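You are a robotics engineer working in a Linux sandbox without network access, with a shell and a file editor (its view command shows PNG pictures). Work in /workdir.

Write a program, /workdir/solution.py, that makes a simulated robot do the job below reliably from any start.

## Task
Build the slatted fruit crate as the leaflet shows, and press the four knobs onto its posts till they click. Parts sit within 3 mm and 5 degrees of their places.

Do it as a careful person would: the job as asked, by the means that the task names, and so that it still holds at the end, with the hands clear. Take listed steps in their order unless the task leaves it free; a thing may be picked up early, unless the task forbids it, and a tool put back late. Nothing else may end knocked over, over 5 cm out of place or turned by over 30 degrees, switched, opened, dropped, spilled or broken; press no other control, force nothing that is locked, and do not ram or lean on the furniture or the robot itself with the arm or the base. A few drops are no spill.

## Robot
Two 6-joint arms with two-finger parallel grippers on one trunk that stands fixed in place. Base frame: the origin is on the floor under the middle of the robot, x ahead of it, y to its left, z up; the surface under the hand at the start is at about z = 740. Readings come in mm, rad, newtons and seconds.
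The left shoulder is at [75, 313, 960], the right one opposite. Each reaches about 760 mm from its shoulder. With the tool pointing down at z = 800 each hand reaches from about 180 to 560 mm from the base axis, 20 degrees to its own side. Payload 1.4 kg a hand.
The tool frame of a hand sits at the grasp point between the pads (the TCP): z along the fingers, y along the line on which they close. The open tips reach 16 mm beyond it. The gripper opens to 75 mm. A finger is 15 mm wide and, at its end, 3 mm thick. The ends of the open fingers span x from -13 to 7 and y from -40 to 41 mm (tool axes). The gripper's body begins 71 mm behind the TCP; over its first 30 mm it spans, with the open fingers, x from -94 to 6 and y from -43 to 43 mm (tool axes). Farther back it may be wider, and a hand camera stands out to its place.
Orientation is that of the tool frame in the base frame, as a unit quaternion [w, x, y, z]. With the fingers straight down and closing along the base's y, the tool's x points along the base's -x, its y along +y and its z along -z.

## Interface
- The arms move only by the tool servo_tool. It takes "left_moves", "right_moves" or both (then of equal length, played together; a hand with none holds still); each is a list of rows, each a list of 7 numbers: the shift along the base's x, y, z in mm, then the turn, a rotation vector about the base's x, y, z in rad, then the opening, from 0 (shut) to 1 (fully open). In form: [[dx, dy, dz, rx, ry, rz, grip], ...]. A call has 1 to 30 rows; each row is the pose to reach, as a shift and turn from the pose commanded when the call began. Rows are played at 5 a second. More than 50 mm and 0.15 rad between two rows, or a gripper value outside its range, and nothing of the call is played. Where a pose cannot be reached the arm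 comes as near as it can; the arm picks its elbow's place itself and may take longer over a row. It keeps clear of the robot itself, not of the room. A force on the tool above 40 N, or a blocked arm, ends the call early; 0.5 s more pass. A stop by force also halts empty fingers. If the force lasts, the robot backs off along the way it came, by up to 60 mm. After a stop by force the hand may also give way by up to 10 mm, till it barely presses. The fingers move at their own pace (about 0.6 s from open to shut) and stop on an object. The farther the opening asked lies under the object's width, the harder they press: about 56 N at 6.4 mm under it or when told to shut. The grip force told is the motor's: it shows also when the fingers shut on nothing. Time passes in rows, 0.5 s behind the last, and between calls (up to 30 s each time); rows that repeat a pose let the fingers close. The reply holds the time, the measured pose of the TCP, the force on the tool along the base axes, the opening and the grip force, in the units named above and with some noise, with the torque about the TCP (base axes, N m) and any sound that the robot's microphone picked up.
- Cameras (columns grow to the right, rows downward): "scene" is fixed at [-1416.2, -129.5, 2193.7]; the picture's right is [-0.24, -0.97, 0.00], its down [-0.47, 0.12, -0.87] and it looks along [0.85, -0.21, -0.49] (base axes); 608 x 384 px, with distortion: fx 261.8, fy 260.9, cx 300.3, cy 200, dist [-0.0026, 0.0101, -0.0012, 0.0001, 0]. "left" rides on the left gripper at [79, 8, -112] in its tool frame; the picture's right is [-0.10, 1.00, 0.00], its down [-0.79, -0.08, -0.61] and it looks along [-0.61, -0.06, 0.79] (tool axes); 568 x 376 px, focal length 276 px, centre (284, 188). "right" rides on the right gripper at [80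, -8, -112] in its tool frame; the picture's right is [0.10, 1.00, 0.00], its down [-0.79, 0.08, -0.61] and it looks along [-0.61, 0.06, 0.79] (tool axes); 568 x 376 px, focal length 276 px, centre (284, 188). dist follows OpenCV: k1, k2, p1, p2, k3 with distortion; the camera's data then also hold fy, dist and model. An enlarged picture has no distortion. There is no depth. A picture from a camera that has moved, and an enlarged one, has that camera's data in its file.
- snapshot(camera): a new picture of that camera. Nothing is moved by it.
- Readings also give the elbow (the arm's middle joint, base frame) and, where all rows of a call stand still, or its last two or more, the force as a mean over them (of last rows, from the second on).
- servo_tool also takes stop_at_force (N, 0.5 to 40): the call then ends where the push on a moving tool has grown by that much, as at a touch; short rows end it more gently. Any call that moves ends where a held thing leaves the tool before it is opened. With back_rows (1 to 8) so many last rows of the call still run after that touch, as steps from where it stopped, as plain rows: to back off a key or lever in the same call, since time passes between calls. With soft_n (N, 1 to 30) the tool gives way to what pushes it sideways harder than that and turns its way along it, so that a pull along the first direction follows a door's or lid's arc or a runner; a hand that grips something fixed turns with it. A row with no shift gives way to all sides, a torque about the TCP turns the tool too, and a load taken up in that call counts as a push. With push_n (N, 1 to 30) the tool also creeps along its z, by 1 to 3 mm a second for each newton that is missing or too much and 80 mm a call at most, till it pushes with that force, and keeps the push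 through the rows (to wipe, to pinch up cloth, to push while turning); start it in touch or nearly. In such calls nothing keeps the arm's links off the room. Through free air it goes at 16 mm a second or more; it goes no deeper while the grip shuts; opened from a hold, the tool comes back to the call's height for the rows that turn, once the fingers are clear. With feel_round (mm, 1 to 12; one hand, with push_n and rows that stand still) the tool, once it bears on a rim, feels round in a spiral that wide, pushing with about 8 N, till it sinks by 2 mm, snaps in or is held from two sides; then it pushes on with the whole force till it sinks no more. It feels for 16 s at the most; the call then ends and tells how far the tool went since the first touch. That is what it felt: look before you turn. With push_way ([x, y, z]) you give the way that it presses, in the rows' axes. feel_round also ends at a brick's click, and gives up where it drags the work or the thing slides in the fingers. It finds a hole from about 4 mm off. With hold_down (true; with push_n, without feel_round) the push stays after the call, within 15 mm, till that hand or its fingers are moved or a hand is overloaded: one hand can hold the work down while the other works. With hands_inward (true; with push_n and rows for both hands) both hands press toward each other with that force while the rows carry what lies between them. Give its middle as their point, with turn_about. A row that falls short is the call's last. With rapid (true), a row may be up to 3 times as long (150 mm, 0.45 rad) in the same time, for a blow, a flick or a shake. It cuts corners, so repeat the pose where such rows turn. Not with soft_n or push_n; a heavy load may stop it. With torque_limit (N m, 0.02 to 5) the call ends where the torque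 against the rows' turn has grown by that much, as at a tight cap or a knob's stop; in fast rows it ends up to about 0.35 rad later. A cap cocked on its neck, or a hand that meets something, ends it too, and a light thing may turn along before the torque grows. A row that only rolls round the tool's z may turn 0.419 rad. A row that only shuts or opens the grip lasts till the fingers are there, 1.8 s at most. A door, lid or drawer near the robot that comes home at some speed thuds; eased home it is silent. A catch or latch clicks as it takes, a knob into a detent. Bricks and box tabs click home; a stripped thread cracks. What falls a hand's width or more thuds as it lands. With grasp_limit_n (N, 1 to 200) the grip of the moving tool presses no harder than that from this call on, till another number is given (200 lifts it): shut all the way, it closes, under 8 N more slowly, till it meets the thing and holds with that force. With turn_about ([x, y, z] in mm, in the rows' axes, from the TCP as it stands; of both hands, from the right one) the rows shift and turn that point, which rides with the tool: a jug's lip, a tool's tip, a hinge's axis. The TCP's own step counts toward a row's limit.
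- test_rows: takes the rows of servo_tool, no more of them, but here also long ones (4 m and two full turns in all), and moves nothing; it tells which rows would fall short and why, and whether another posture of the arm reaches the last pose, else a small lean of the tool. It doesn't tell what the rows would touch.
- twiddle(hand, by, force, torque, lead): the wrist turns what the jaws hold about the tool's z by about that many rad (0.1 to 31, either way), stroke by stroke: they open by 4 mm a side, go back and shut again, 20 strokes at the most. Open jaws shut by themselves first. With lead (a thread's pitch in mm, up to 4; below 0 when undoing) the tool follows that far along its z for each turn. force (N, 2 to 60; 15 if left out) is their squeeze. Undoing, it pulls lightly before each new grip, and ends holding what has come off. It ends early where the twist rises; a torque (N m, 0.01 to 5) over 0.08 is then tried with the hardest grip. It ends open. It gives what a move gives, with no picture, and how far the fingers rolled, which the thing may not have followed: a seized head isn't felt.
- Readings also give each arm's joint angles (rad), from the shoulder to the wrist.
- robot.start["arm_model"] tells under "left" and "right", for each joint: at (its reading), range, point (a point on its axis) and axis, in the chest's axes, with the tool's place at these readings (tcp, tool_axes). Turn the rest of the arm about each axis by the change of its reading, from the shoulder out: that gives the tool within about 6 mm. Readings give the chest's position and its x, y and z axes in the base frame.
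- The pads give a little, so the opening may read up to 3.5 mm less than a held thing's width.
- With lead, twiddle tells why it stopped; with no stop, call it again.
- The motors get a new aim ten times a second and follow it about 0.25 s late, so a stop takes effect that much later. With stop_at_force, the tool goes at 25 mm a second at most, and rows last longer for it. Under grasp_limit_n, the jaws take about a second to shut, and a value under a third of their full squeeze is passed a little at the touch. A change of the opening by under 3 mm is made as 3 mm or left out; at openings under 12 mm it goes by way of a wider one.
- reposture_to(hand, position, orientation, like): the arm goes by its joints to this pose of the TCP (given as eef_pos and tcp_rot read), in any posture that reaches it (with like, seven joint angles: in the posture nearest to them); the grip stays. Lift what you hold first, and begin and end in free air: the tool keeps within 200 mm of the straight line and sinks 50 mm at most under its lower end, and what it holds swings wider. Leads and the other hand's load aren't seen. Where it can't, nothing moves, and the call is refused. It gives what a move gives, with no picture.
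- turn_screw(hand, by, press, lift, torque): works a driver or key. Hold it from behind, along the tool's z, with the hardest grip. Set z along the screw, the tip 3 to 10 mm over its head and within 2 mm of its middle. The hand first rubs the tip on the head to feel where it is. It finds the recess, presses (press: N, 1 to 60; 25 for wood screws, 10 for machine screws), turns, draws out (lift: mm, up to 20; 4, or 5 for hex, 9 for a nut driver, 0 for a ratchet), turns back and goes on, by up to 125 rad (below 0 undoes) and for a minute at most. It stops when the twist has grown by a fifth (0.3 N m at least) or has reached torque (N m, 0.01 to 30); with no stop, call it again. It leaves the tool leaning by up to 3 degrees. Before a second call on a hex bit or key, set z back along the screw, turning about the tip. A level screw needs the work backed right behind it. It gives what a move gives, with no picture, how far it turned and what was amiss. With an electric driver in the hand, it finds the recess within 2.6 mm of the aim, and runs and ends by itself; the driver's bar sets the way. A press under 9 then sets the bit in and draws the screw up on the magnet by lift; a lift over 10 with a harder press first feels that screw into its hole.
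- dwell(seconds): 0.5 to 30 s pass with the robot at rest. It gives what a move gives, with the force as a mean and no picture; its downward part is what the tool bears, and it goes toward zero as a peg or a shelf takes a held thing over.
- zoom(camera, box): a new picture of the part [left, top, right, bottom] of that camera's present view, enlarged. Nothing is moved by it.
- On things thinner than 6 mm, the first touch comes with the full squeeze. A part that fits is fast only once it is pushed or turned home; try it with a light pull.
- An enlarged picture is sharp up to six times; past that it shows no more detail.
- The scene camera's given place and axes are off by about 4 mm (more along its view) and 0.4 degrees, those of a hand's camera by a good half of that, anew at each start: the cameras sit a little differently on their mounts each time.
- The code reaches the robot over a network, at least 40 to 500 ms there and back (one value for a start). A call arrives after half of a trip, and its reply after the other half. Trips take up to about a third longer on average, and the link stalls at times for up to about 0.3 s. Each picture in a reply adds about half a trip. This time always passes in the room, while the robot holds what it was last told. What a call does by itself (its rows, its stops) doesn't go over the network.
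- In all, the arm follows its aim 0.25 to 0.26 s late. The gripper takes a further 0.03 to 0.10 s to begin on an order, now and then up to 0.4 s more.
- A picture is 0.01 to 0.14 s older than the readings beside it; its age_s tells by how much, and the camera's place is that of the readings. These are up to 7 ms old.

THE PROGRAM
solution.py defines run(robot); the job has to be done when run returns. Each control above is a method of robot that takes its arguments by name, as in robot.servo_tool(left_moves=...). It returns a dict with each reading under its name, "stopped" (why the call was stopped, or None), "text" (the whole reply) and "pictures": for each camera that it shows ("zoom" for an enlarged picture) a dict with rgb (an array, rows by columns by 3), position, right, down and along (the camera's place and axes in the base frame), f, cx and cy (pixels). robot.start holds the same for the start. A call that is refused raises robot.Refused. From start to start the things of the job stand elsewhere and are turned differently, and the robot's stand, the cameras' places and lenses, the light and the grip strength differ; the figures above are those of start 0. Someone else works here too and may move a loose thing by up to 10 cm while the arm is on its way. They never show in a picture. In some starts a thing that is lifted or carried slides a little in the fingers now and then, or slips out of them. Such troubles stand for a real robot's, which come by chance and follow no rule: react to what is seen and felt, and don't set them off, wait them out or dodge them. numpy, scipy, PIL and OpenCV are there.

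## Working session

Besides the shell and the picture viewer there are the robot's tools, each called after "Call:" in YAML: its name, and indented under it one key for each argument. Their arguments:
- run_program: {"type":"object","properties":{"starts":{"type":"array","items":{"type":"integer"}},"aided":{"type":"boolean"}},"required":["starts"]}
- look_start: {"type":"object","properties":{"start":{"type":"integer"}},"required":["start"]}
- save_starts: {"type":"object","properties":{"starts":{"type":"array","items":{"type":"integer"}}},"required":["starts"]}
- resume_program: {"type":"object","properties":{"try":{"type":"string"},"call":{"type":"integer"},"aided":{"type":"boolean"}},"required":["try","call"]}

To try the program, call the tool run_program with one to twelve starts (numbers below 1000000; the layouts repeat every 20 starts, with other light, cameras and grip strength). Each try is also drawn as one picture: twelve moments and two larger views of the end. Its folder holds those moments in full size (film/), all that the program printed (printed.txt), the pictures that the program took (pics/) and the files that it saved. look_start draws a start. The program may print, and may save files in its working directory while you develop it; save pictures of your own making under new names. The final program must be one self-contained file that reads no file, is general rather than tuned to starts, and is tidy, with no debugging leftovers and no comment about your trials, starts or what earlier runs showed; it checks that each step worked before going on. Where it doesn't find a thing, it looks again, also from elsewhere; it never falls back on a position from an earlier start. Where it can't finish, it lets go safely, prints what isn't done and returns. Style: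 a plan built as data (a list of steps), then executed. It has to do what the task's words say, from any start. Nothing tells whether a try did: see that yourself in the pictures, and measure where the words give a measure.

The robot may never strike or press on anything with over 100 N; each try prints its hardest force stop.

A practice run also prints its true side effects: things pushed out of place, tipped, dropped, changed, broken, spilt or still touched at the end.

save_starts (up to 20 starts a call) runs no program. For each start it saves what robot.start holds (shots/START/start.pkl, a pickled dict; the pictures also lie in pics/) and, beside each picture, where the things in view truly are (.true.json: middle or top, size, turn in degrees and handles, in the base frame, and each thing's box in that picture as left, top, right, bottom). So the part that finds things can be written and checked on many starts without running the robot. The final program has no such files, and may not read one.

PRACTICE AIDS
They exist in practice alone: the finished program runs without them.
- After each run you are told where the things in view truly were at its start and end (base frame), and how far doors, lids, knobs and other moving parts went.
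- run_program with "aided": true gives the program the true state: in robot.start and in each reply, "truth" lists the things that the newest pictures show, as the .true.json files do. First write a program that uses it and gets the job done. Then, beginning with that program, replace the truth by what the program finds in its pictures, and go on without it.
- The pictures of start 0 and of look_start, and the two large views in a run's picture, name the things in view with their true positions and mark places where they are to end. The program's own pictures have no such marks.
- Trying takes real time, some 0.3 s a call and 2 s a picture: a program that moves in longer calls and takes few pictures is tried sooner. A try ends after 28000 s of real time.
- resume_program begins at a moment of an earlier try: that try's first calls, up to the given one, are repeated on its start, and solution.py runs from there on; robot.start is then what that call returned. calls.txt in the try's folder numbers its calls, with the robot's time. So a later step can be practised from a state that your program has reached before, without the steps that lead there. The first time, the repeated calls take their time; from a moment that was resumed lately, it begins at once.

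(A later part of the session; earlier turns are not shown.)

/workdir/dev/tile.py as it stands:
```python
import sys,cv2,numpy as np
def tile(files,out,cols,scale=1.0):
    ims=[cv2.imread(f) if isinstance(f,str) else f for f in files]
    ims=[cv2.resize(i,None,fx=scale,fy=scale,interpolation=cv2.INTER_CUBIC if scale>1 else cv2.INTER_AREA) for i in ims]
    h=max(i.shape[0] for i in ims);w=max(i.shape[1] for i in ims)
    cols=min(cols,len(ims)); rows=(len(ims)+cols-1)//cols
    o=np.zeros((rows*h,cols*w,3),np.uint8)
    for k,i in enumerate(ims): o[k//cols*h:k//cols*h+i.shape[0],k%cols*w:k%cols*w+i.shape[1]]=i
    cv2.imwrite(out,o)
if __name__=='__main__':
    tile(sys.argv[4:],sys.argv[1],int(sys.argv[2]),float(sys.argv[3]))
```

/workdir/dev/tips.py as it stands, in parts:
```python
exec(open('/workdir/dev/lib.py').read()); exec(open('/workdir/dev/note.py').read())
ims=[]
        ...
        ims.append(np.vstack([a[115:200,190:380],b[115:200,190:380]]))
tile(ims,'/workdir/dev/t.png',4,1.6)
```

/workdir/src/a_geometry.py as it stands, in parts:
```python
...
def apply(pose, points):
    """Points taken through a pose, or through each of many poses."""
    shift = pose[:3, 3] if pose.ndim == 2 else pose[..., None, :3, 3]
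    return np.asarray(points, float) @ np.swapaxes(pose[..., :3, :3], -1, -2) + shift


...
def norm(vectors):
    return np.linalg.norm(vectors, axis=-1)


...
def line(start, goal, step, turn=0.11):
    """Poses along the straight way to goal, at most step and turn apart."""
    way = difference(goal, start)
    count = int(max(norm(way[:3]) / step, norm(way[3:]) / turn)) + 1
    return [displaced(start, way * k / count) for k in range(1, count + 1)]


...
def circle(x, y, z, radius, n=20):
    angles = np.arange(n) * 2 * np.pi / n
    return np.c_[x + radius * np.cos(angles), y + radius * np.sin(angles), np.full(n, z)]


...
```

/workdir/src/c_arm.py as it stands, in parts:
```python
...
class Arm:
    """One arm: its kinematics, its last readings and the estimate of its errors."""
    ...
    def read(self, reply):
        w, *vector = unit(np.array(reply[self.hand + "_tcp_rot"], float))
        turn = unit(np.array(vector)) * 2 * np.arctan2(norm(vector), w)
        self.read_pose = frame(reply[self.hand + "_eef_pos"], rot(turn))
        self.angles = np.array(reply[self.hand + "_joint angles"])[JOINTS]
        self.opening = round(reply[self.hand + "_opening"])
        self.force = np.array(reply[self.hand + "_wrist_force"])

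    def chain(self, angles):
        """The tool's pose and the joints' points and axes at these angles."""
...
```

Call:
run_program:
  starts: [103]

```text
start 103: the program ran to its end; ended at 101 s after 700 calls; force stops 0; side effects: none; picture: runs/014_start103/film.png
truly, at the start (base frame, mm): crate floor middle [437.0, -171.0, 809.0], turned 10.0 degrees; short plain slat middle [329.0, 8.0, 749.0], turned -13.0 degrees; short plain slat middle [410.0, 71.0, 749.0], turned 0.0 degrees; long plain slat middle [494.0, -500.0, 749.0], turned -180.0 degrees; long plain slat middle [498.0, -339.0, 749.0], turned 10.0 degrees; short plain slat middle [333.0, 136.0, 749.0], turned -4.0 degrees; short plain slat middle [338.0, 198.0, 749.0], turned -1.0 degrees; long red slat middle [210.0, -293.0, 749.0], turned -99.0 degrees; long red slat middle [352.0, -562.0, 749.0], turned -10.0 degrees; short plain slat middle [435.0, 252.0, 749.0], turned -1.0 degrees; short plain slat middle [286.0, 363.0, 749.0], turned -27.0 degrees; long green slat middle [334.0, -680.0, 749.0], turned -9.0 degrees; long green slat middle [495.0, -431.0, 749.0], turned -170.0 degrees; corner knob middle [251.0, -110.0, 752.0], turned 97.0 degrees; corner knob middle [278.0, 73.0, 752.0], turned 3.0 degrees; corner knob middle [490.0, 401.0, 752.0], turned 83.0 degrees
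truly, at the end (base frame, mm): crate floor middle [437.0, -171.0, 809.0], turned 10.0 degrees; short plain slat middle [329.0, 8.0, 749.0], turned -13.0 degrees; short plain slat middle [410.0, 71.0, 749.0], turned 0.0 degrees; long plain slat middle [494.0, -500.0, 749.0], turned -180.0 degrees; long plain slat middle [498.0, -339.0, 749.0], turned 10.0 degrees; short plain slat middle [333.0, 136.0, 749.0], turned -4.0 degrees; short plain slat middle [338.0, 198.0, 749.0], turned -1.0 degrees; long red slat middle [210.0, -293.0, 749.0], turned -99.0 degrees; long red slat middle [352.0, -562.0, 749.0], turned -10.0 degrees; short plain slat middle [435.0, 252.0, 749.0], turned -1.0 degrees; short plain slat middle [286.0, 363.0, 749.0], turned -27.0 degrees; long green slat middle [334.0, -680.0, 749.0], turned -9.0 degrees; long green slat middle [495.0, -431.0, 749.0], turned -170.0 degrees; corner knob middle [251.0, -110.0, 752.0], turned 97.0 degrees; corner knob middle [278.0, 73.0, 752.0], turned 3.0 degrees; corner knob middle [490.0, 401.0, 752.0], turned 83.0 degrees
6 right hand would fall short: row 5, 6 (row 5: the arm would meet the robot's body; short by 49.0 mm and 0.122 rad; no clear posture reaches the last pose from here)
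7 right hand would fall short: row 6, 7 (row 6: the arm would meet the robot's body; short by 8.0 mm and 0.035 rad; no clear posture reaches the last pose from here)
5 right hand would fall short: row 5 (row 5: the arm would meet the robot's body; short by 54.0 mm and 0.052 rad; no clear posture reaches the last pose from here)
calls 700 cpu 7 sim 0
```

```bash
cd /workdir && cat > /tmp/a.py <<'E'
exec(open('/workdir/dev/lib.py').read())
import re
out=pickle.load(open('/workdir/runs/014_start103/keep.pkl','rb'))
log=pickle.load(open('/workdir/runs/014_start103/log.pkl','rb'))
arm=Arm('right',log[0][2])
from collections import Counter
print(Counter(re.sub(r'[\d.]+','#',o[4])[:150] for o in out).most_common(12))
rows=[]
for pose,q,m,n,text in out:
    bad='fall short' in text and re.search(r'row [\d, ]*\b%d\b'%n,text.split('(')[0]) is not None
    _,pts,_=arm.chain(q)
    rel=pose[:3,3]-arm.shoulder
    w=apply(pose,arm.wrist)-arm.shoulder
    rows.append((bad,norm(rel[:2]),np.arctan2(rel[1],rel[0]),pose[2,3],norm(w[:2]),w[2],norm((pts[3]-arm.shoulder)[:2]),pts[3][2],*q))
R=np.array(rows); print(arm.shoulder, arm.wrist, R[:,0].mean())
for z in (760,800,850,900,950):
    s=R[R[:,3]==z]; b=s[s[:,0]>0]; g=s[s[:,0]==0]
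    print(z,len(b),len(g),'bad max tcp r',b[:,1].max() if len(b) else None,'good min',g[:,1].min(),'| wrist r',b[:,4].max() if len(b) else None,g[:,4].min())
print(R[R[:,0]>0][np.argsort(-R[R[:,0]>0][:,4])][:25])
print(R[R[:,0]==0][np.argsort(R[R[:,0]==0][:,4])][:25])
E
python3 /tmp/a.py
```

```text
[('every row is in reach', 472), ("right hand would fall short: row # (row #: the arm would meet the robot's body; short by # mm and # rad; no clear posture reaches the last pose from h", 137), ("right hand would fall short: row #, # (row #: the arm would meet the robot's body; short by # mm and # rad; no clear posture reaches the last pose fro", 66), ("right hand would fall short: row #, #, # (row #: the arm would meet the robot's body; short by # mm and # rad; no clear posture reaches the last pose ", 13), ('right hand would fall short: row #, #, # (row #: the arm would meet the other arm; short by # mm and # rad; no clear posture reaches the last pose fro', 4), ('right hand would fall short: row #, # (row #: the arm would meet the other arm; short by # mm and # rad; no clear posture reaches the last pose from h', 3), ('right hand would fall short: row # (row #: the arm would meet the other arm; short by # mm and # rad; no clear posture reaches the last pose from here', 2), ('right hand would fall short: row # (row #: the arm would meet the other arm; short by # mm and # rad; another posture of the arm reaches the last pose', 1), ('right hand would fall short: row # (row #: joint # at its end (# is at the shoulder); short by # mm and # rad; another posture of the arm reaches the ', 1), ("right hand would fall short: row # (row #: the arm would meet the robot's body; short by # mm and # rad; another posture of the arm reaches the last p", 1)]
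[  60.1 -299.9  919.1] [ -44.02   -0.07 -166.3 ] 0.3242857142857143
760 111 111 bad max tcp r 316.6871473623057 good min 133.3017166730212 | wrist r 344.92009840053595 171.11239163078932
800 53 64 bad max tcp r 327.3384045334717 good min 150.0978935376321 | wrist r 363.57924975978057 179.51764289945842
850 30 89 bad max tcp r 321.9380401120958 good min 151.50008777680034 | wrist r 335.8713836113819 124.93104289322181
900 23 98 bad max tcp r 318.9043117506985 good min 116.33631936160721 | wrist r 361.2747215430499 96.17277521158967
950 10 111 bad max tcp r 316.6267316502509 good min 126.2298096146752 | wrist r 351.0598396059949 101.93066222262152
[[   1.    327.34    0.81  800.    363.58   40.91  369.02 1033.83    0.96    0.58    1.86    0.78    1.66   -0.88]
 [   1.    318.9     0.72  900.    361.27  141.31  367.2  1134.18    0.86    0.41    1.68    1.14    1.65   -0.75]
 [   1.    316.63    1.16  950.    351.06  197.79  350.16 1190.89    1.23    0.3     1.59    1.24    1.56   -0.57]
 [   1.    275.15    1.01  760.    344.92   -2.92  357.36  989.15    0.96    0.66    1.95    0.7     1.53    0.22]
 [   1.    321.94    0.89  850.    335.87  102.16  325.3  1094.52    0.86    0.31    1.98    0.71    1.65    0.52]
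 [   1.    322.5     1.28  800.    322.27   51.63  322.78 1044.75    1.21    0.41    2.07    0.67    1.19   -1.59]
 [   1.    264.96    1.08  760.    312.39    6.15  314.03  999.25    1.1     0.51    2.16    0.49    1.57   -0.12]
 [   1.    276.1     1.09  760.    302.91   10.81  295.36 1003.55    1.08    0.45    2.24    0.35    1.58    0.06]
 [   1.    273.38    0.96  800.    299.1    50.93  291.33 1043.63    0.97    0.32    2.22    0.5     1.55   -0.17]
 [   1.    225.75    0.87  760.    298.12   -4.32  311.88  987.5     0.94    0.54    2.17    0.61    1.62   -0.23]
 [   1.    283.97    1.07  800.    295.02   52.17  286.41 1044.79    1.11    0.3     2.24    0.49    1.45   -0.79]
 [   1.    304.89    1.22  760.    293.48   11.97  276.75 1003.17    1.27    0.4     2.33    0.19    1.86    0.89]
 [   1.    275.97    1.06  850.    292.72  100.47  288.62 1093.47    1.15    0.19    2.14    0.75    1.5    -0.91]
 [   1.    292.14    0.89  760.    290.38   12.47  287.16 1005.52    0.85    0.42    2.28    0.4     1.24   -1.44]
 [   1.    246.13    0.94  800.    289.25   41.73  295.05 1034.61    1.1     0.35    2.21    0.65    1.64   -0.71]
 [   1.    300.01    0.99  800.    281.44   32.11  275.33 1024.97    1.26    0.32    2.31    0.42    2.32    1.45]
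 [   1.    276.19    1.19  760.    280.88   12.85  265.46 1004.35    1.2     0.37    2.37    0.19    1.48   -0.41]
 [   1.    306.6     0.81  800.    278.64   36.79  262.21 1028.06    1.04    0.28    2.36    0.28    2.24    1.22]
 [   1.    260.26    0.87  800.    277.72   49.91  274.59 1042.95    0.97    0.27    2.29    0.54    1.51   -0.95]
 [   1.    316.69    1.03  760.    275.38    2.5   245.01  989.11    1.18    0.37    2.47   -0.13    2.02    0.77]
 [   1.    310.1     1.09  760.    274.07    1.03  248.76  989.7     1.27    0.38    2.46   -0.04    2.11    0.96]
 [   1.    273.16    0.92  760.    273.13   12.91  273.83 1006.02    0.93    0.38    2.34    0.43    1.33   -1.61]
 [   1.    275.63   -0.65  760.    270.35   12.85  249.2  1002.88   -0.65    0.33    2.45    0.08    1.56   -0.05]
 [   1.    266.25    1.14  760.    266.88   10.02  269.54 1003.08    1.03    0.38    2.36    0.44    1.13   -1.66]
 [   1.    291.33    0.93  760.    266.33   -4.31  263.28  988.75    1.18    0.42    2.39    0.29    1.76   -1.78]]
[[   0.    134.41   -0.06  900.     96.17  143.72   71.19 1132.44   -0.42   -0.87    2.67    0.99    1.08   -0.92]
 [   0.    157.76    0.34  950.    101.93  180.29   73.94 1167.86    0.85   -0.84    2.52    1.07    2.26    1.  ]
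 [   0.    166.69    1.05  900.    105.16  134.57   67.71 1117.47    0.69   -0.89    2.73    0.76    1.05   -0.7 ]
 [   0.    166.83    0.78  900.    111.55  137.34   76.97 1121.84    1.12   -0.83    2.71    0.78    2.08    0.74]
 [   0.    161.76    0.32  850.    124.93   92.62  101.3  1081.82    0.64   -0.62    2.81    0.63    2.09    0.98]
 [   0.    134.13    0.68  950.    127.14  194.74  127.37 1187.8     0.28   -0.58    2.36    1.36    1.52    1.5 ]
 [   0.    126.23   -0.7   950.    128.71  199.73  127.69 1192.79   -0.44   -0.58    2.34    1.36    1.51   -1.37]
 [   0.    138.15    0.42  900.    129.94  149.11  126.36 1142.09    0.68   -0.57    2.54    1.12    2.04    1.47]
 [   0.    147.19    0.62  950.    130.94  201.96  107.43 1191.2     0.67   -0.67    2.38    1.1     1.74    0.48]
 [   0.    168.16   -0.39  900.    133.15  130.7   122.42 1122.99    0.13   -0.57    2.62    0.95    2.33    1.36]
 [   0.    134.88   -0.74  900.    133.83  152.91  123.18 1145.21   -0.75   -0.59    2.54    1.05    1.34   -1.01]
 [   0.    116.34   -0.69  900.    136.63  151.13  129.41 1143.85   -0.8    -0.56    2.53    1.07    1.63    0.55]
 [   0.    185.24   -0.67  950.    142.06  197.13  106.22 1180.95   -0.73   -0.68    2.43    0.89    1.45   -0.22]
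 [   0.    155.23    0.69  950.    142.49  188.39  143.02 1181.46    1.16   -0.51    2.36    1.3     1.73   -1.52]
 [   0.    197.93   -0.32  850.    142.81   93.19  102.55 1074.37   -0.41   -0.59    2.83    0.33    1.4    -0.26]
 [   0.    141.48   -0.45  900.    143.51  152.9   132.28 1145.12   -0.43   -0.54    2.52    1.02    1.38   -0.88]
 [   0.    223.6     0.32  900.    146.99  131.99   99.19 1107.58    0.49   -0.68    2.72    0.4     1.88    0.35]
 [   0.    166.96    0.09  950.    147.03  195.69  135.26 1187.82    0.38   -0.55    2.35    1.18    2.1     1.26]
 [   0.    173.77    0.08  900.    150.59  142.09  139.32 1134.31   -0.26   -0.5     2.54    0.95    0.97   -1.3 ]
 [   0.    153.36   -0.72  950.    151.67  200.03  151.34 1193.09   -0.93   -0.48    2.29    1.32    1.65    1.52]
 [   0.    195.58   -1.06  950.    152.71  195.51  119.36 1180.65   -1.21   -0.62    2.41    0.89    1.26   -0.54]
 [   0.    157.15    0.46  900.    155.94  152.92  141.73 1144.62    0.46   -0.5     2.5     0.95    1.76    0.76]
 [   0.    138.05   -0.95  900.    156.72  151.64  147.55 1144.15   -1.01   -0.47    2.48    1.      1.63    0.44]
 [   0.    169.39    0.31  950.    157.03  202.3   135.99 1192.32    0.36   -0.54    2.33    1.07    1.76    0.57]
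 [   0.    163.31   -0.94  950.    157.48  198.99  157.59 1192.06   -0.72   -0.45    2.28    1.31    1.53   -1.62]]
```

```bash
cd /workdir && cat > /tmp/a.py <<'E'
exec(open('/workdir/dev/lib.py').read())
import re
out=pickle.load(open('/workdir/runs/014_start103/keep.pkl','rb'))
log=pickle.load(open('/workdir/runs/014_start103/log.pkl','rb'))
arm=Arm('right',log[0][2])
ims=[]
for name,pt in [('tcp',(0,0,0)),('wrist',arm.wrist),('cam',(79,0,-112)),('rail',(-44,0,-80))]:
  for zs in [(760,800),(850,900,950)]:
    im=np.full((400,330,3),255,np.uint8)
    P=lambda x,y:(int(x*.7+20),int(-y*.55+50))
    cv2.circle(im,P(0,0),4,(0,0,0),-1);cv2.circle(im,P(60,-300),4,(0,0,0),-1)
    for x in range(0,500,100): cv2.line(im,P(x,100),P(x,-700),(220,220,220))
    for y in range(-600,100,100): cv2.line(im,P(0,y),P(500,y),(220,220,220))
    for pose,q,m,n,text in out:
        if pose[2,3] not in zs: continue
        c=(0,160,0) if 'every' in text else (0,0,255) if 'body' in text else (255,0,0)
        p=apply(pose,pt); cv2.circle(im,P(*p[:2]),2,c,-1)
    cv2.putText(im,name+str(zs),(5,15),0,.5,(0,0,0)); ims.append(im)
tile(ims[::2]+ims[1::2],'/workdir/dev/t.png',4)
E
python3 /tmp/a.py
```

```text
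(no output)
```

View /workdir/dev/t.png

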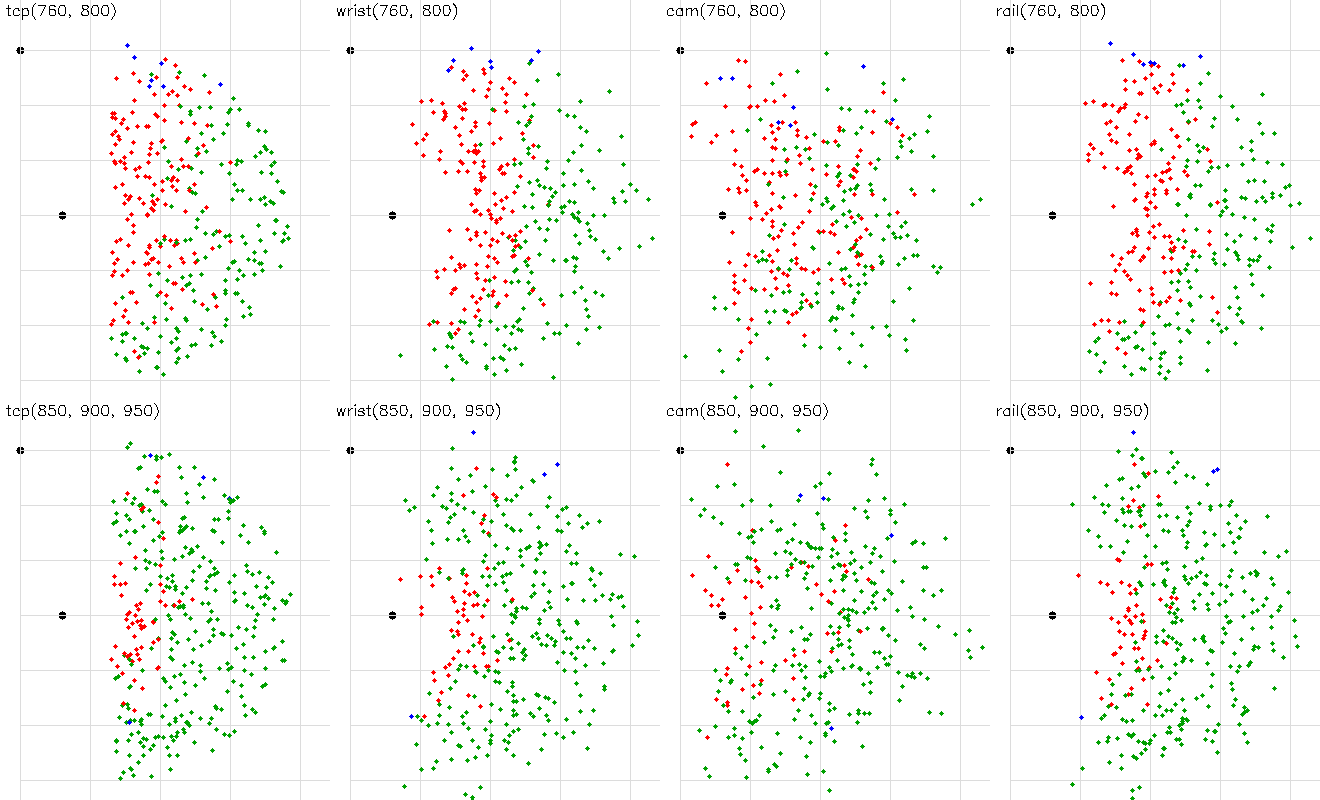

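```bash
cd /workdir && cat > /tmp/a.py <<'E'
exec(open('/workdir/dev/lib.py').read())
import re
from scipy.optimize import differential_evolution as de
out=pickle.load(open('/workdir/runs/014_start103/keep.pkl','rb'))
log=pickle.load(open('/workdir/runs/014_start103/log.pkl','rb'))
arm=Arm('right',log[0][2])
out=[o for o in out if 'every' in o[4] or ('body' in o[4] and re.search(r'row [\d, ]*\b%d\b'%o[3],o[4].split('(')[0]))]
P=np.array([o[0] for o in out]); bad=np.array(['body' in o[4] for o in out])
print(len(P),bad.sum())
# spheres: (centre, radius index)
pts=np.array([(0,0,-10),(-44,0,-85),(-44,0,-166),(79,0,-115),(-44,0,-230),(-85,0,-80)],float)
W=apply(P,pts)-arm.shoulder*(1,0,1)
def dist(p):
    X,Y,z0,z1=p[:4]; r=p[4:]
    d=np.stack([W[...,0]-X,np.abs(W[...,1])-Y,np.maximum(z0-W[...,2],W[...,2]-z1)],-1)
    return (norm(np.maximum(d,0))+np.minimum(d.max(-1),0)-r)
def loss(p):
    d=dist(p).min(1); s=np.where(bad,d,-d)
    return np.log1p(np.exp(np.clip(s/4,-30,30))).clip(0,4).sum()
r=de(loss,[(0,200),(250,500),(-250,0),(-150,80)]+[(0,90)]*6,seed=1,maxiter=300,tol=1e-4)
print(r.x,r.fun); d=dist(r.x); m=d.min(1)
print('errors',((m<0)!=bad).sum(),'bad with d>0',np.sort(m[bad])[::-1][:12],'good with d<0',np.sort(m[~bad])[:12], np.bincount(d.argmin(1)[bad]))
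E
OMP_NUM_THREADS=1 python3 /tmp/a.py
```

```text
688 216
[ 101.84  425.23 -111.31  -57.99   47.91   75.46   68.37   14.05   44.16   58.67] 126.2793550396947
errors 50 bad with d>0 [54.42 51.02 50.84 50.77 50.75 50.32 49.33 48.76 42.75 25.44 14.33 13.76] good with d<0 [-33.93 -23.74 -12.16 -12.04  -9.9   -9.46  -8.63  -6.86  -1.55  -1.53  -1.43  -1.31] [80 95  2 28  0 11]
```

```bash
cd /workdir && cat > /tmp/a.py <<'E'
exec(open('/workdir/dev/lib.py').read())
import re
from scipy.optimize import differential_evolution as de
out=pickle.load(open('/workdir/runs/014_start103/keep.pkl','rb'))
log=pickle.load(open('/workdir/runs/014_start103/log.pkl','rb'))
arm=Arm('right',log[0][2])
out=[o for o in out if 'every' in o[4] or ('body' in o[4] and re.search(r'row [\d, ]*\b%d\b'%o[3],o[4].split('(')[0]))]
P=np.array([o[0] for o in out]); bad=np.array(['body' in o[4] for o in out]); Q=np.array([o[1] for o in out])
pts=np.array([(0,0,-10),(-44,0,-85),(-44,0,-166),(79,0,-115),(-44,0,-230),(-85,0,-80)],float)
W=apply(P,pts)-arm.shoulder*(1,0,1)
def dist(p):
    X,Y,z0,z1=p[:4]; r=p[4:]
    d=np.stack([W[...,0]-X,np.abs(W[...,1])-Y,np.maximum(z0-W[...,2],W[...,2]-z1)],-1)
    return (norm(np.maximum(d,0))+np.minimum(d.max(-1),0)-r)
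m=dist(np.array([101.84,425.23,-111.31,-57.99,47.91,75.46,68.37,14.05,44.16,58.67])).min(1)
for i in np.flatnonzero((m<0)!=bad):
    if abs(m[i])>5: print(bad[i],m[i].round(),P[i][:3,3].round(),Q[i],np.degrees(np.arctan2(-P[i][1,0],-P[i][0,0])).round(),out[i][4][22:110])
E
OMP_NUM_THREADS=1 python3 /tmp/a.py
```

```text
False -12.0 [ 207. -178.  800.] [ 0.8  -0.12  2.72  0.35  1.91  1.04] -16.0 
True 51.0 [ 135. -231.  950.] [ 0.68 -0.71  2.38  1.37  1.76  1.05] -22.0 short: row 6 (row 6: the arm would meet the robot's body; short by 13.0 mm and 0.035 rad
True 49.0 [ 172. -319.  950.] [ 0.   -1.23  2.56  1.13  1.75  0.22] -16.0 short: row 4 (row 4: the arm would meet the robot's body; short by 42.0 mm and 0.157 rad
True 43.0 [ 246. -271.  900.] [ 0.34 -0.79  2.71  0.62  1.88  0.42] -10.0 short: row 6 (row 6: the arm would meet the robot's body; short by 33.0 mm and 0.122 rad
False -10.0 [ 197. -446.  800.] [-0.82 -0.05  2.66  0.29  1.53 -0.18] -36.0 
False -9.0 [ 201. -352.  800.] [-0.26 -0.07  2.68  0.48  1.55 -0.42] 10.0 
True 54.0 [ 205. -257.  950.] [ 0.74 -1.03  2.58  1.    2.13  0.68] -7.0 short: row 7 (row 7: the arm would meet the robot's body; short by 20.0 mm and 0.105 rad
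True 14.0 [ 280. -466.  760.] [-0.65  0.33  2.45  0.08  1.56 -0.05] -34.0 short: row 7 (row 7: the arm would meet the robot's body; short by 5.0 mm and 0.0 rad; n
True 51.0 [ 153. -298.  950.] [-0.   -0.76  2.4   1.3   1.6   0.16] -10.0 short: row 7 (row 7: the arm would meet the robot's body; short by 16.0 mm and 0.017 rad
False -34.0 [181. -71. 850.] [ 1.3  -0.01  2.4   0.6   2.14  1.29] -2.0 
True 50.0 [ 143. -205.  950.] [ 0.9  -0.78  2.42  1.16  1.7   0.34] 31.0 short: row 6 (row 6: the arm would meet the robot's body; short by 7.0 mm and 0.035 rad;
True 8.0 [ 191. -314.  900.] [-0.03 -0.58  2.53  1.13  1.88  1.38] -81.0 short: row 7 (row 7: the arm would meet the robot's body; short by 7.0 mm and 0.035 rad;
True 25.0 [ 221. -283.  900.] [ 0.19 -0.64  2.58  0.85  1.79  0.52] -21.0 short: row 6 (row 6: the arm would meet the robot's body; short by 10.0 mm and 0.035 rad
True 51.0 [ 168. -311.  950.] [-0.09 -0.66  2.36  1.45  1.32 -1.61] 87.0 short: row 7 (row 7: the arm would meet the robot's body; short by 9.0 mm and 0.087 rad;
False -24.0 [ 186. -428.  800.] [-0.62  0.07  2.56  0.52  1.58 -0.74] 7.0 
True 14.0 [ 200. -276.  900.] [ 0.16 -0.36  2.43  1.01  1.57  0.04] 7.0 short: row 6 (row 6: the arm would meet the robot's body; short by 17.0 mm and 0.017 rad
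True 51.0 [ 165. -302.  950.] [ 0.32 -0.63  2.37  1.39  1.54 -1.09] 81.0 short: row 6 (row 6: the arm would meet the robot's body; short by 13.0 mm and 0.105 rad
False -9.0 [ 244. -345.  760.] [-0.71  0.29  2.69  0.32  0.79 -1.79] 58.0 
False -12.0 [203. -94. 850.] [ 1.13 -0.27  2.68  0.19  1.96  0.56] 26.0 
True 12.0 [ 227. -276.  850.] [ 0.39 -0.79  2.9   0.49  1.96  0.56] -16.0 short: row 4 (row 4: the arm would meet the robot's body; short by 47.0 mm and 0.14 rad;
True 49.0 [ 152. -309.  950.] [ 0.32 -1.12  2.5   1.31  1.95  0.65] -24.0 short: row 4 (row 4: the arm would meet the robot's body; short by 8.0 mm and 0.035 rad;
False -7.0 [ 146. -450.  760.] [-1.08  0.28  2.55  0.34  1.57  0.11] -68.0 
```

```bash
cd /workdir && grep -h -E "line up|entered" runs/013_start117/notes.txt | head -90; grep -c "line up" runs/013_start11*/notes.txt; grep -h FAIL runs/013*/notes.txt | cut -c1-150 | sort | uniq -c | sort -k2 | head -30
```

```text
[89]   line up [ 0.4 -0.7  5.3  0.5 -0.7  5.5]
[91] entered [  0.2   0.6 -14.    0.2   0.6 -14.6] [ 7.5 -1.2  0.2] None
[116]   line up [ 0.1  0.5  2.6 -0.4  0.5  2.3]
[118] entered [ -0.5   0.1 -14.   -0.7   0.1 -14. ] [ 3.4 -1.6  0.5] None
[139]   line up [-0.2  0.6  3.1 -0.2  2.   1.7]
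[141]   line up [-0.3  0.6  3.6 -0.3  0.2  3.8]
[143] entered [ -0.7   0.8 -13.5  -0.7   0.4 -14. ] [ 4.1  2.3 -0.1] None
[165]   line up [-0.   1.5  3.6 -0.1  1.6  2.1]
[167]   line up [-0.9  0.4  1.4 -0.9  2.1  0. ]
[169]   line up [ 1.5 -0.1  3.6  1.5 -0.1  3.7]
[171]   line up [-0.6  0.3  3.7 -0.6  0.4  3.9]
[173] entered [  0.6  -0.4 -11.2   0.6  -0.4 -11.7] [5.9 5.8 1.4] None
[194]   line up [-0.1  0.3  2.8 -0.2  0.3  2.2]
[196] entered [  0.4  -0.6 -10.6   0.3  -0.6 -11.1] [10.  -3.1  0.8] None
[216]   line up [-0.5  1.2  4.1  0.2  1.2  3.5]
[218]   line up [ 0.4 -0.6  2.7  0.2 -0.6  2.7]
[220] entered [  0.4  -0.2 -11.2   0.3  -0.2 -11. ] [ 1.  -2.2  0.9] None
[241]   line up [-1.4  1.1  1.2 -1.4  2.  -0.5]
[243]   line up [ 0.1 -1.1  4.5  0.1 -2.1  4. ]
[245]   line up [-0.2 -0.   3.8 -0.2 -0.7  3.6]
[247] entered [ -0.1   0.  -10.9  -0.1  -0.9 -10.4] [3.  1.1 0.1] None
[267]   line up [-0.6  0.9  1.7 -0.6  1.1 -2. ]
[269]   line up [-0.3 -0.7  3.5 -0.3 -0.8  3.4]
[271] entered [ -0.9  -0.5 -10.1  -0.9  -0.4 -10.9] [1.8 4.4 0.1] None
[292]   line up [-0.2 -0.8  4.  -0.3 -0.8  3.5]
[294] entered [  0.    0.3 -14.6   0.1   0.3 -15.3] [ 5.  -0.7  0. ] None
[330]   line up [-1.   1.3  1.6 -1.6  1.3  0.5]
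[332]   line up [-0.3  0.1  3.4 -0.7  0.1  3.5]
[334] entered [ -0.2  -0.2 -10.   -0.4  -0.2  -9.4] [ 0.9 -0.2  0.5] None
[354]   line up [-1.8  1.3  1.9 -1.8  0.8  0.6]
[356]   line up [ 1.6 -0.   6.5  1.6  0.1  7. ]
[358]   line up [-1.   1.3  1.1 -1.   1.3 -0.1]
[360]   line up [-0.6 -0.4  3.8 -0.6 -1.2  3.4]
[362]   line up [-0.2 -0.9  4.5 -0.2 -1.7  4.2]
[364]   line up [0.6 0.3 5.  0.6 1.2 6.2]
[366]   line up [-1.1  0.9  2.5 -1.1  1.8  2.6]
[368]   line up [ 1.1 -1.7  7.4  1.1 -3.1  8.3]
[395]   line up [-1.   2.2  1.5 -1.   1.7  0. ]
[397]   line up [-0.1  1.5  3.8 -0.1  1.1  3.6]
[399]   line up [0.6 0.7 5.3 0.6 0.5 5.8]
[401] entered [  0.7   0.2 -10.3   0.7   0.1 -10.1] [0.5 1.3 0.2] None
[420]   line up [-0.3 -0.   3.4 -0.3  0.4  1.2]
[422] entered [ -0.1  -0.  -14.6  -0.1   0.2 -15.7] [ 2.   4.1 -0.3] None
[443]   line up [-0.4  0.5  0.2]
[445] entered [ 0.6 -0.8 -8.2] [ 9.7 -4.   1.4] None
[472]   line up [-0.9  1.3  3.4]
[474]   line up [-1.   0.1  4.2]
[476]   line up [-1.7 -0.4  3.3]
[478]   line up [-1.1 -0.5  4.2]
[480]   line up [ 0.2 -0.3  4.7]
[482] entered [ 0.7 -0.1 -7.1] [ 1.  -0.3  1.2] None
[509]   line up [ 0.2 -1.7  1.3]
[511]   line up [0.7 0.7 0.7]
[513] entered [-0.5 -1.1 -5.5] [-5.2  4.  -1.1] None
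[543]   line up [-0.2  0.1  5.1]
[545] entered [-0.2 -0.4 -8.6] [-0.6 -0.7  0.5] None
runs/013_start110/notes.txt:30
runs/013_start117/notes.txt:40
      2 [13] FAIL find the parts: the right camera does not show the fingertips
      1 [202] FAIL first two short slats: the short plain slat slipped out of the fingers
      1 [240] FAIL two long red slats: the fingers did not get the long red slat
      1 [256] FAIL two long red slats: the fingers did not get the long red slat
      1 [272] FAIL two long red slats: the fingers did not get the long red slat
      2 [27] FAIL find the parts: the right camera does not show the fingertips
      1 [288] FAIL two long red slats: the fingers did not get the long red slat
      1 [304] FAIL two long red slats: the fingers did not get the long red slat
      1 [320] FAIL two long red slats: the fingers did not get the long red slat
      1 [368] FAIL two long green slats: the long green slat could not be lined up with the posts
      2 [41] FAIL find the parts: the right camera does not show the fingertips
      1 [55] FAIL find the parts: the right camera does not show the fingertips
      1 [69] FAIL find the parts: the right camera does not show the fingertips
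      1 [83] FAIL find the parts: the right camera does not show the fingertips
```

```bash
cd /workdir && cat > /tmp/a.py <<'E'
exec(open('/workdir/dev/lib.py').read())
import re
from scipy.optimize import differential_evolution as de
out=pickle.load(open('/workdir/runs/014_start103/keep.pkl','rb'))
log=pickle.load(open('/workdir/runs/014_start103/log.pkl','rb'))
arm=Arm('right',log[0][2])
out=[o for o in out if o[1][1]>-0.3 and ('every' in o[4] or ('body' in o[4] and re.search(r'row [\d, ]*\b%d\b'%o[3],o[4].split('(')[0])))]
P=np.array([o[0] for o in out]); bad=np.array(['body' in o[4] for o in out]); Q=np.array([o[1] for o in out])
print(len(P),bad.sum())
def dist(p):
    X,Y,z0,z1,r=p[:5]
    pts=np.array([(p[5],0,p[6]),(p[7],0,-85),(-44,0,-166),(p[8],0,-115)])
    W=apply(P,pts)-arm.shoulder*(1,0,1)
    d=np.stack([W[...,0]-X,np.abs(W[...,1])-Y,np.maximum(z0-W[...,2],W[...,2]-z1)],-1)
    return (norm(np.maximum(d,0))-r)
def loss(p):
    d=dist(p).min(1); s=np.where(bad,d,-d)
    return (np.log1p(np.exp(np.clip(s/3,-30,30))).clip(0,8)*np.where(bad,3,1)).sum()
r=de(loss,[(0,200),(250,500),(-250,0),(-150,80),(20,90),(-60,20),(-60,0),(-70,-20),(0,80)],seed=1,maxiter=400,tol=1e-5)
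print(r.x,r.fun); d=dist(r.x); m=d.min(1)
print('errors',((m<0)!=bad).sum(),'bad with d>0',np.sort(m[bad])[::-1][:12],'good with d<0',np.sort(m[~bad])[:22], np.bincount(d.argmin(1)[bad]))
for s in range(0,20,2):
    st=pickle.load(open(f'/workdir/shots/{s}/start.pkl','rb')); print(Arm('left',st).shoulder,end=' ')
E
OMP_NUM_THREADS=1 python3 /tmp/a.py
```

```text
560 160
[  89.    428.77 -147.85 -112.63   83.92  -37.88    0.    -20.     38.28] 139.80352748414037
errors 28 bad with d>0 [11.09  6.61  4.3   4.12  0.54 -0.36 -1.59 -1.7  -2.03 -2.62 -2.76 -3.15] good with d<0 [-44.24 -29.94 -27.47 -26.59 -15.25 -14.51 -14.21 -13.88 -12.6  -11.72 -10.    -9.86  -9.57  -9.47  -7.91  -7.91  -7.35  -6.86  -5.    -4.91  -3.15  -2.87] [106   8   0  46]
[ 59.9 299.9 919. ] [ 60.  300.1 919.1] [ 60.  299.9 919.2] [ 59.88 300.12 919.2 ] [ 59.78 300.02 919.  ] [ 59.88 300.12 919.1 ] [ 60.1 300.1 919.2] [ 60.1 299.9 919.3] [ 59.9 300.  919.1] [ 59.9 300.1 918.9] 
```

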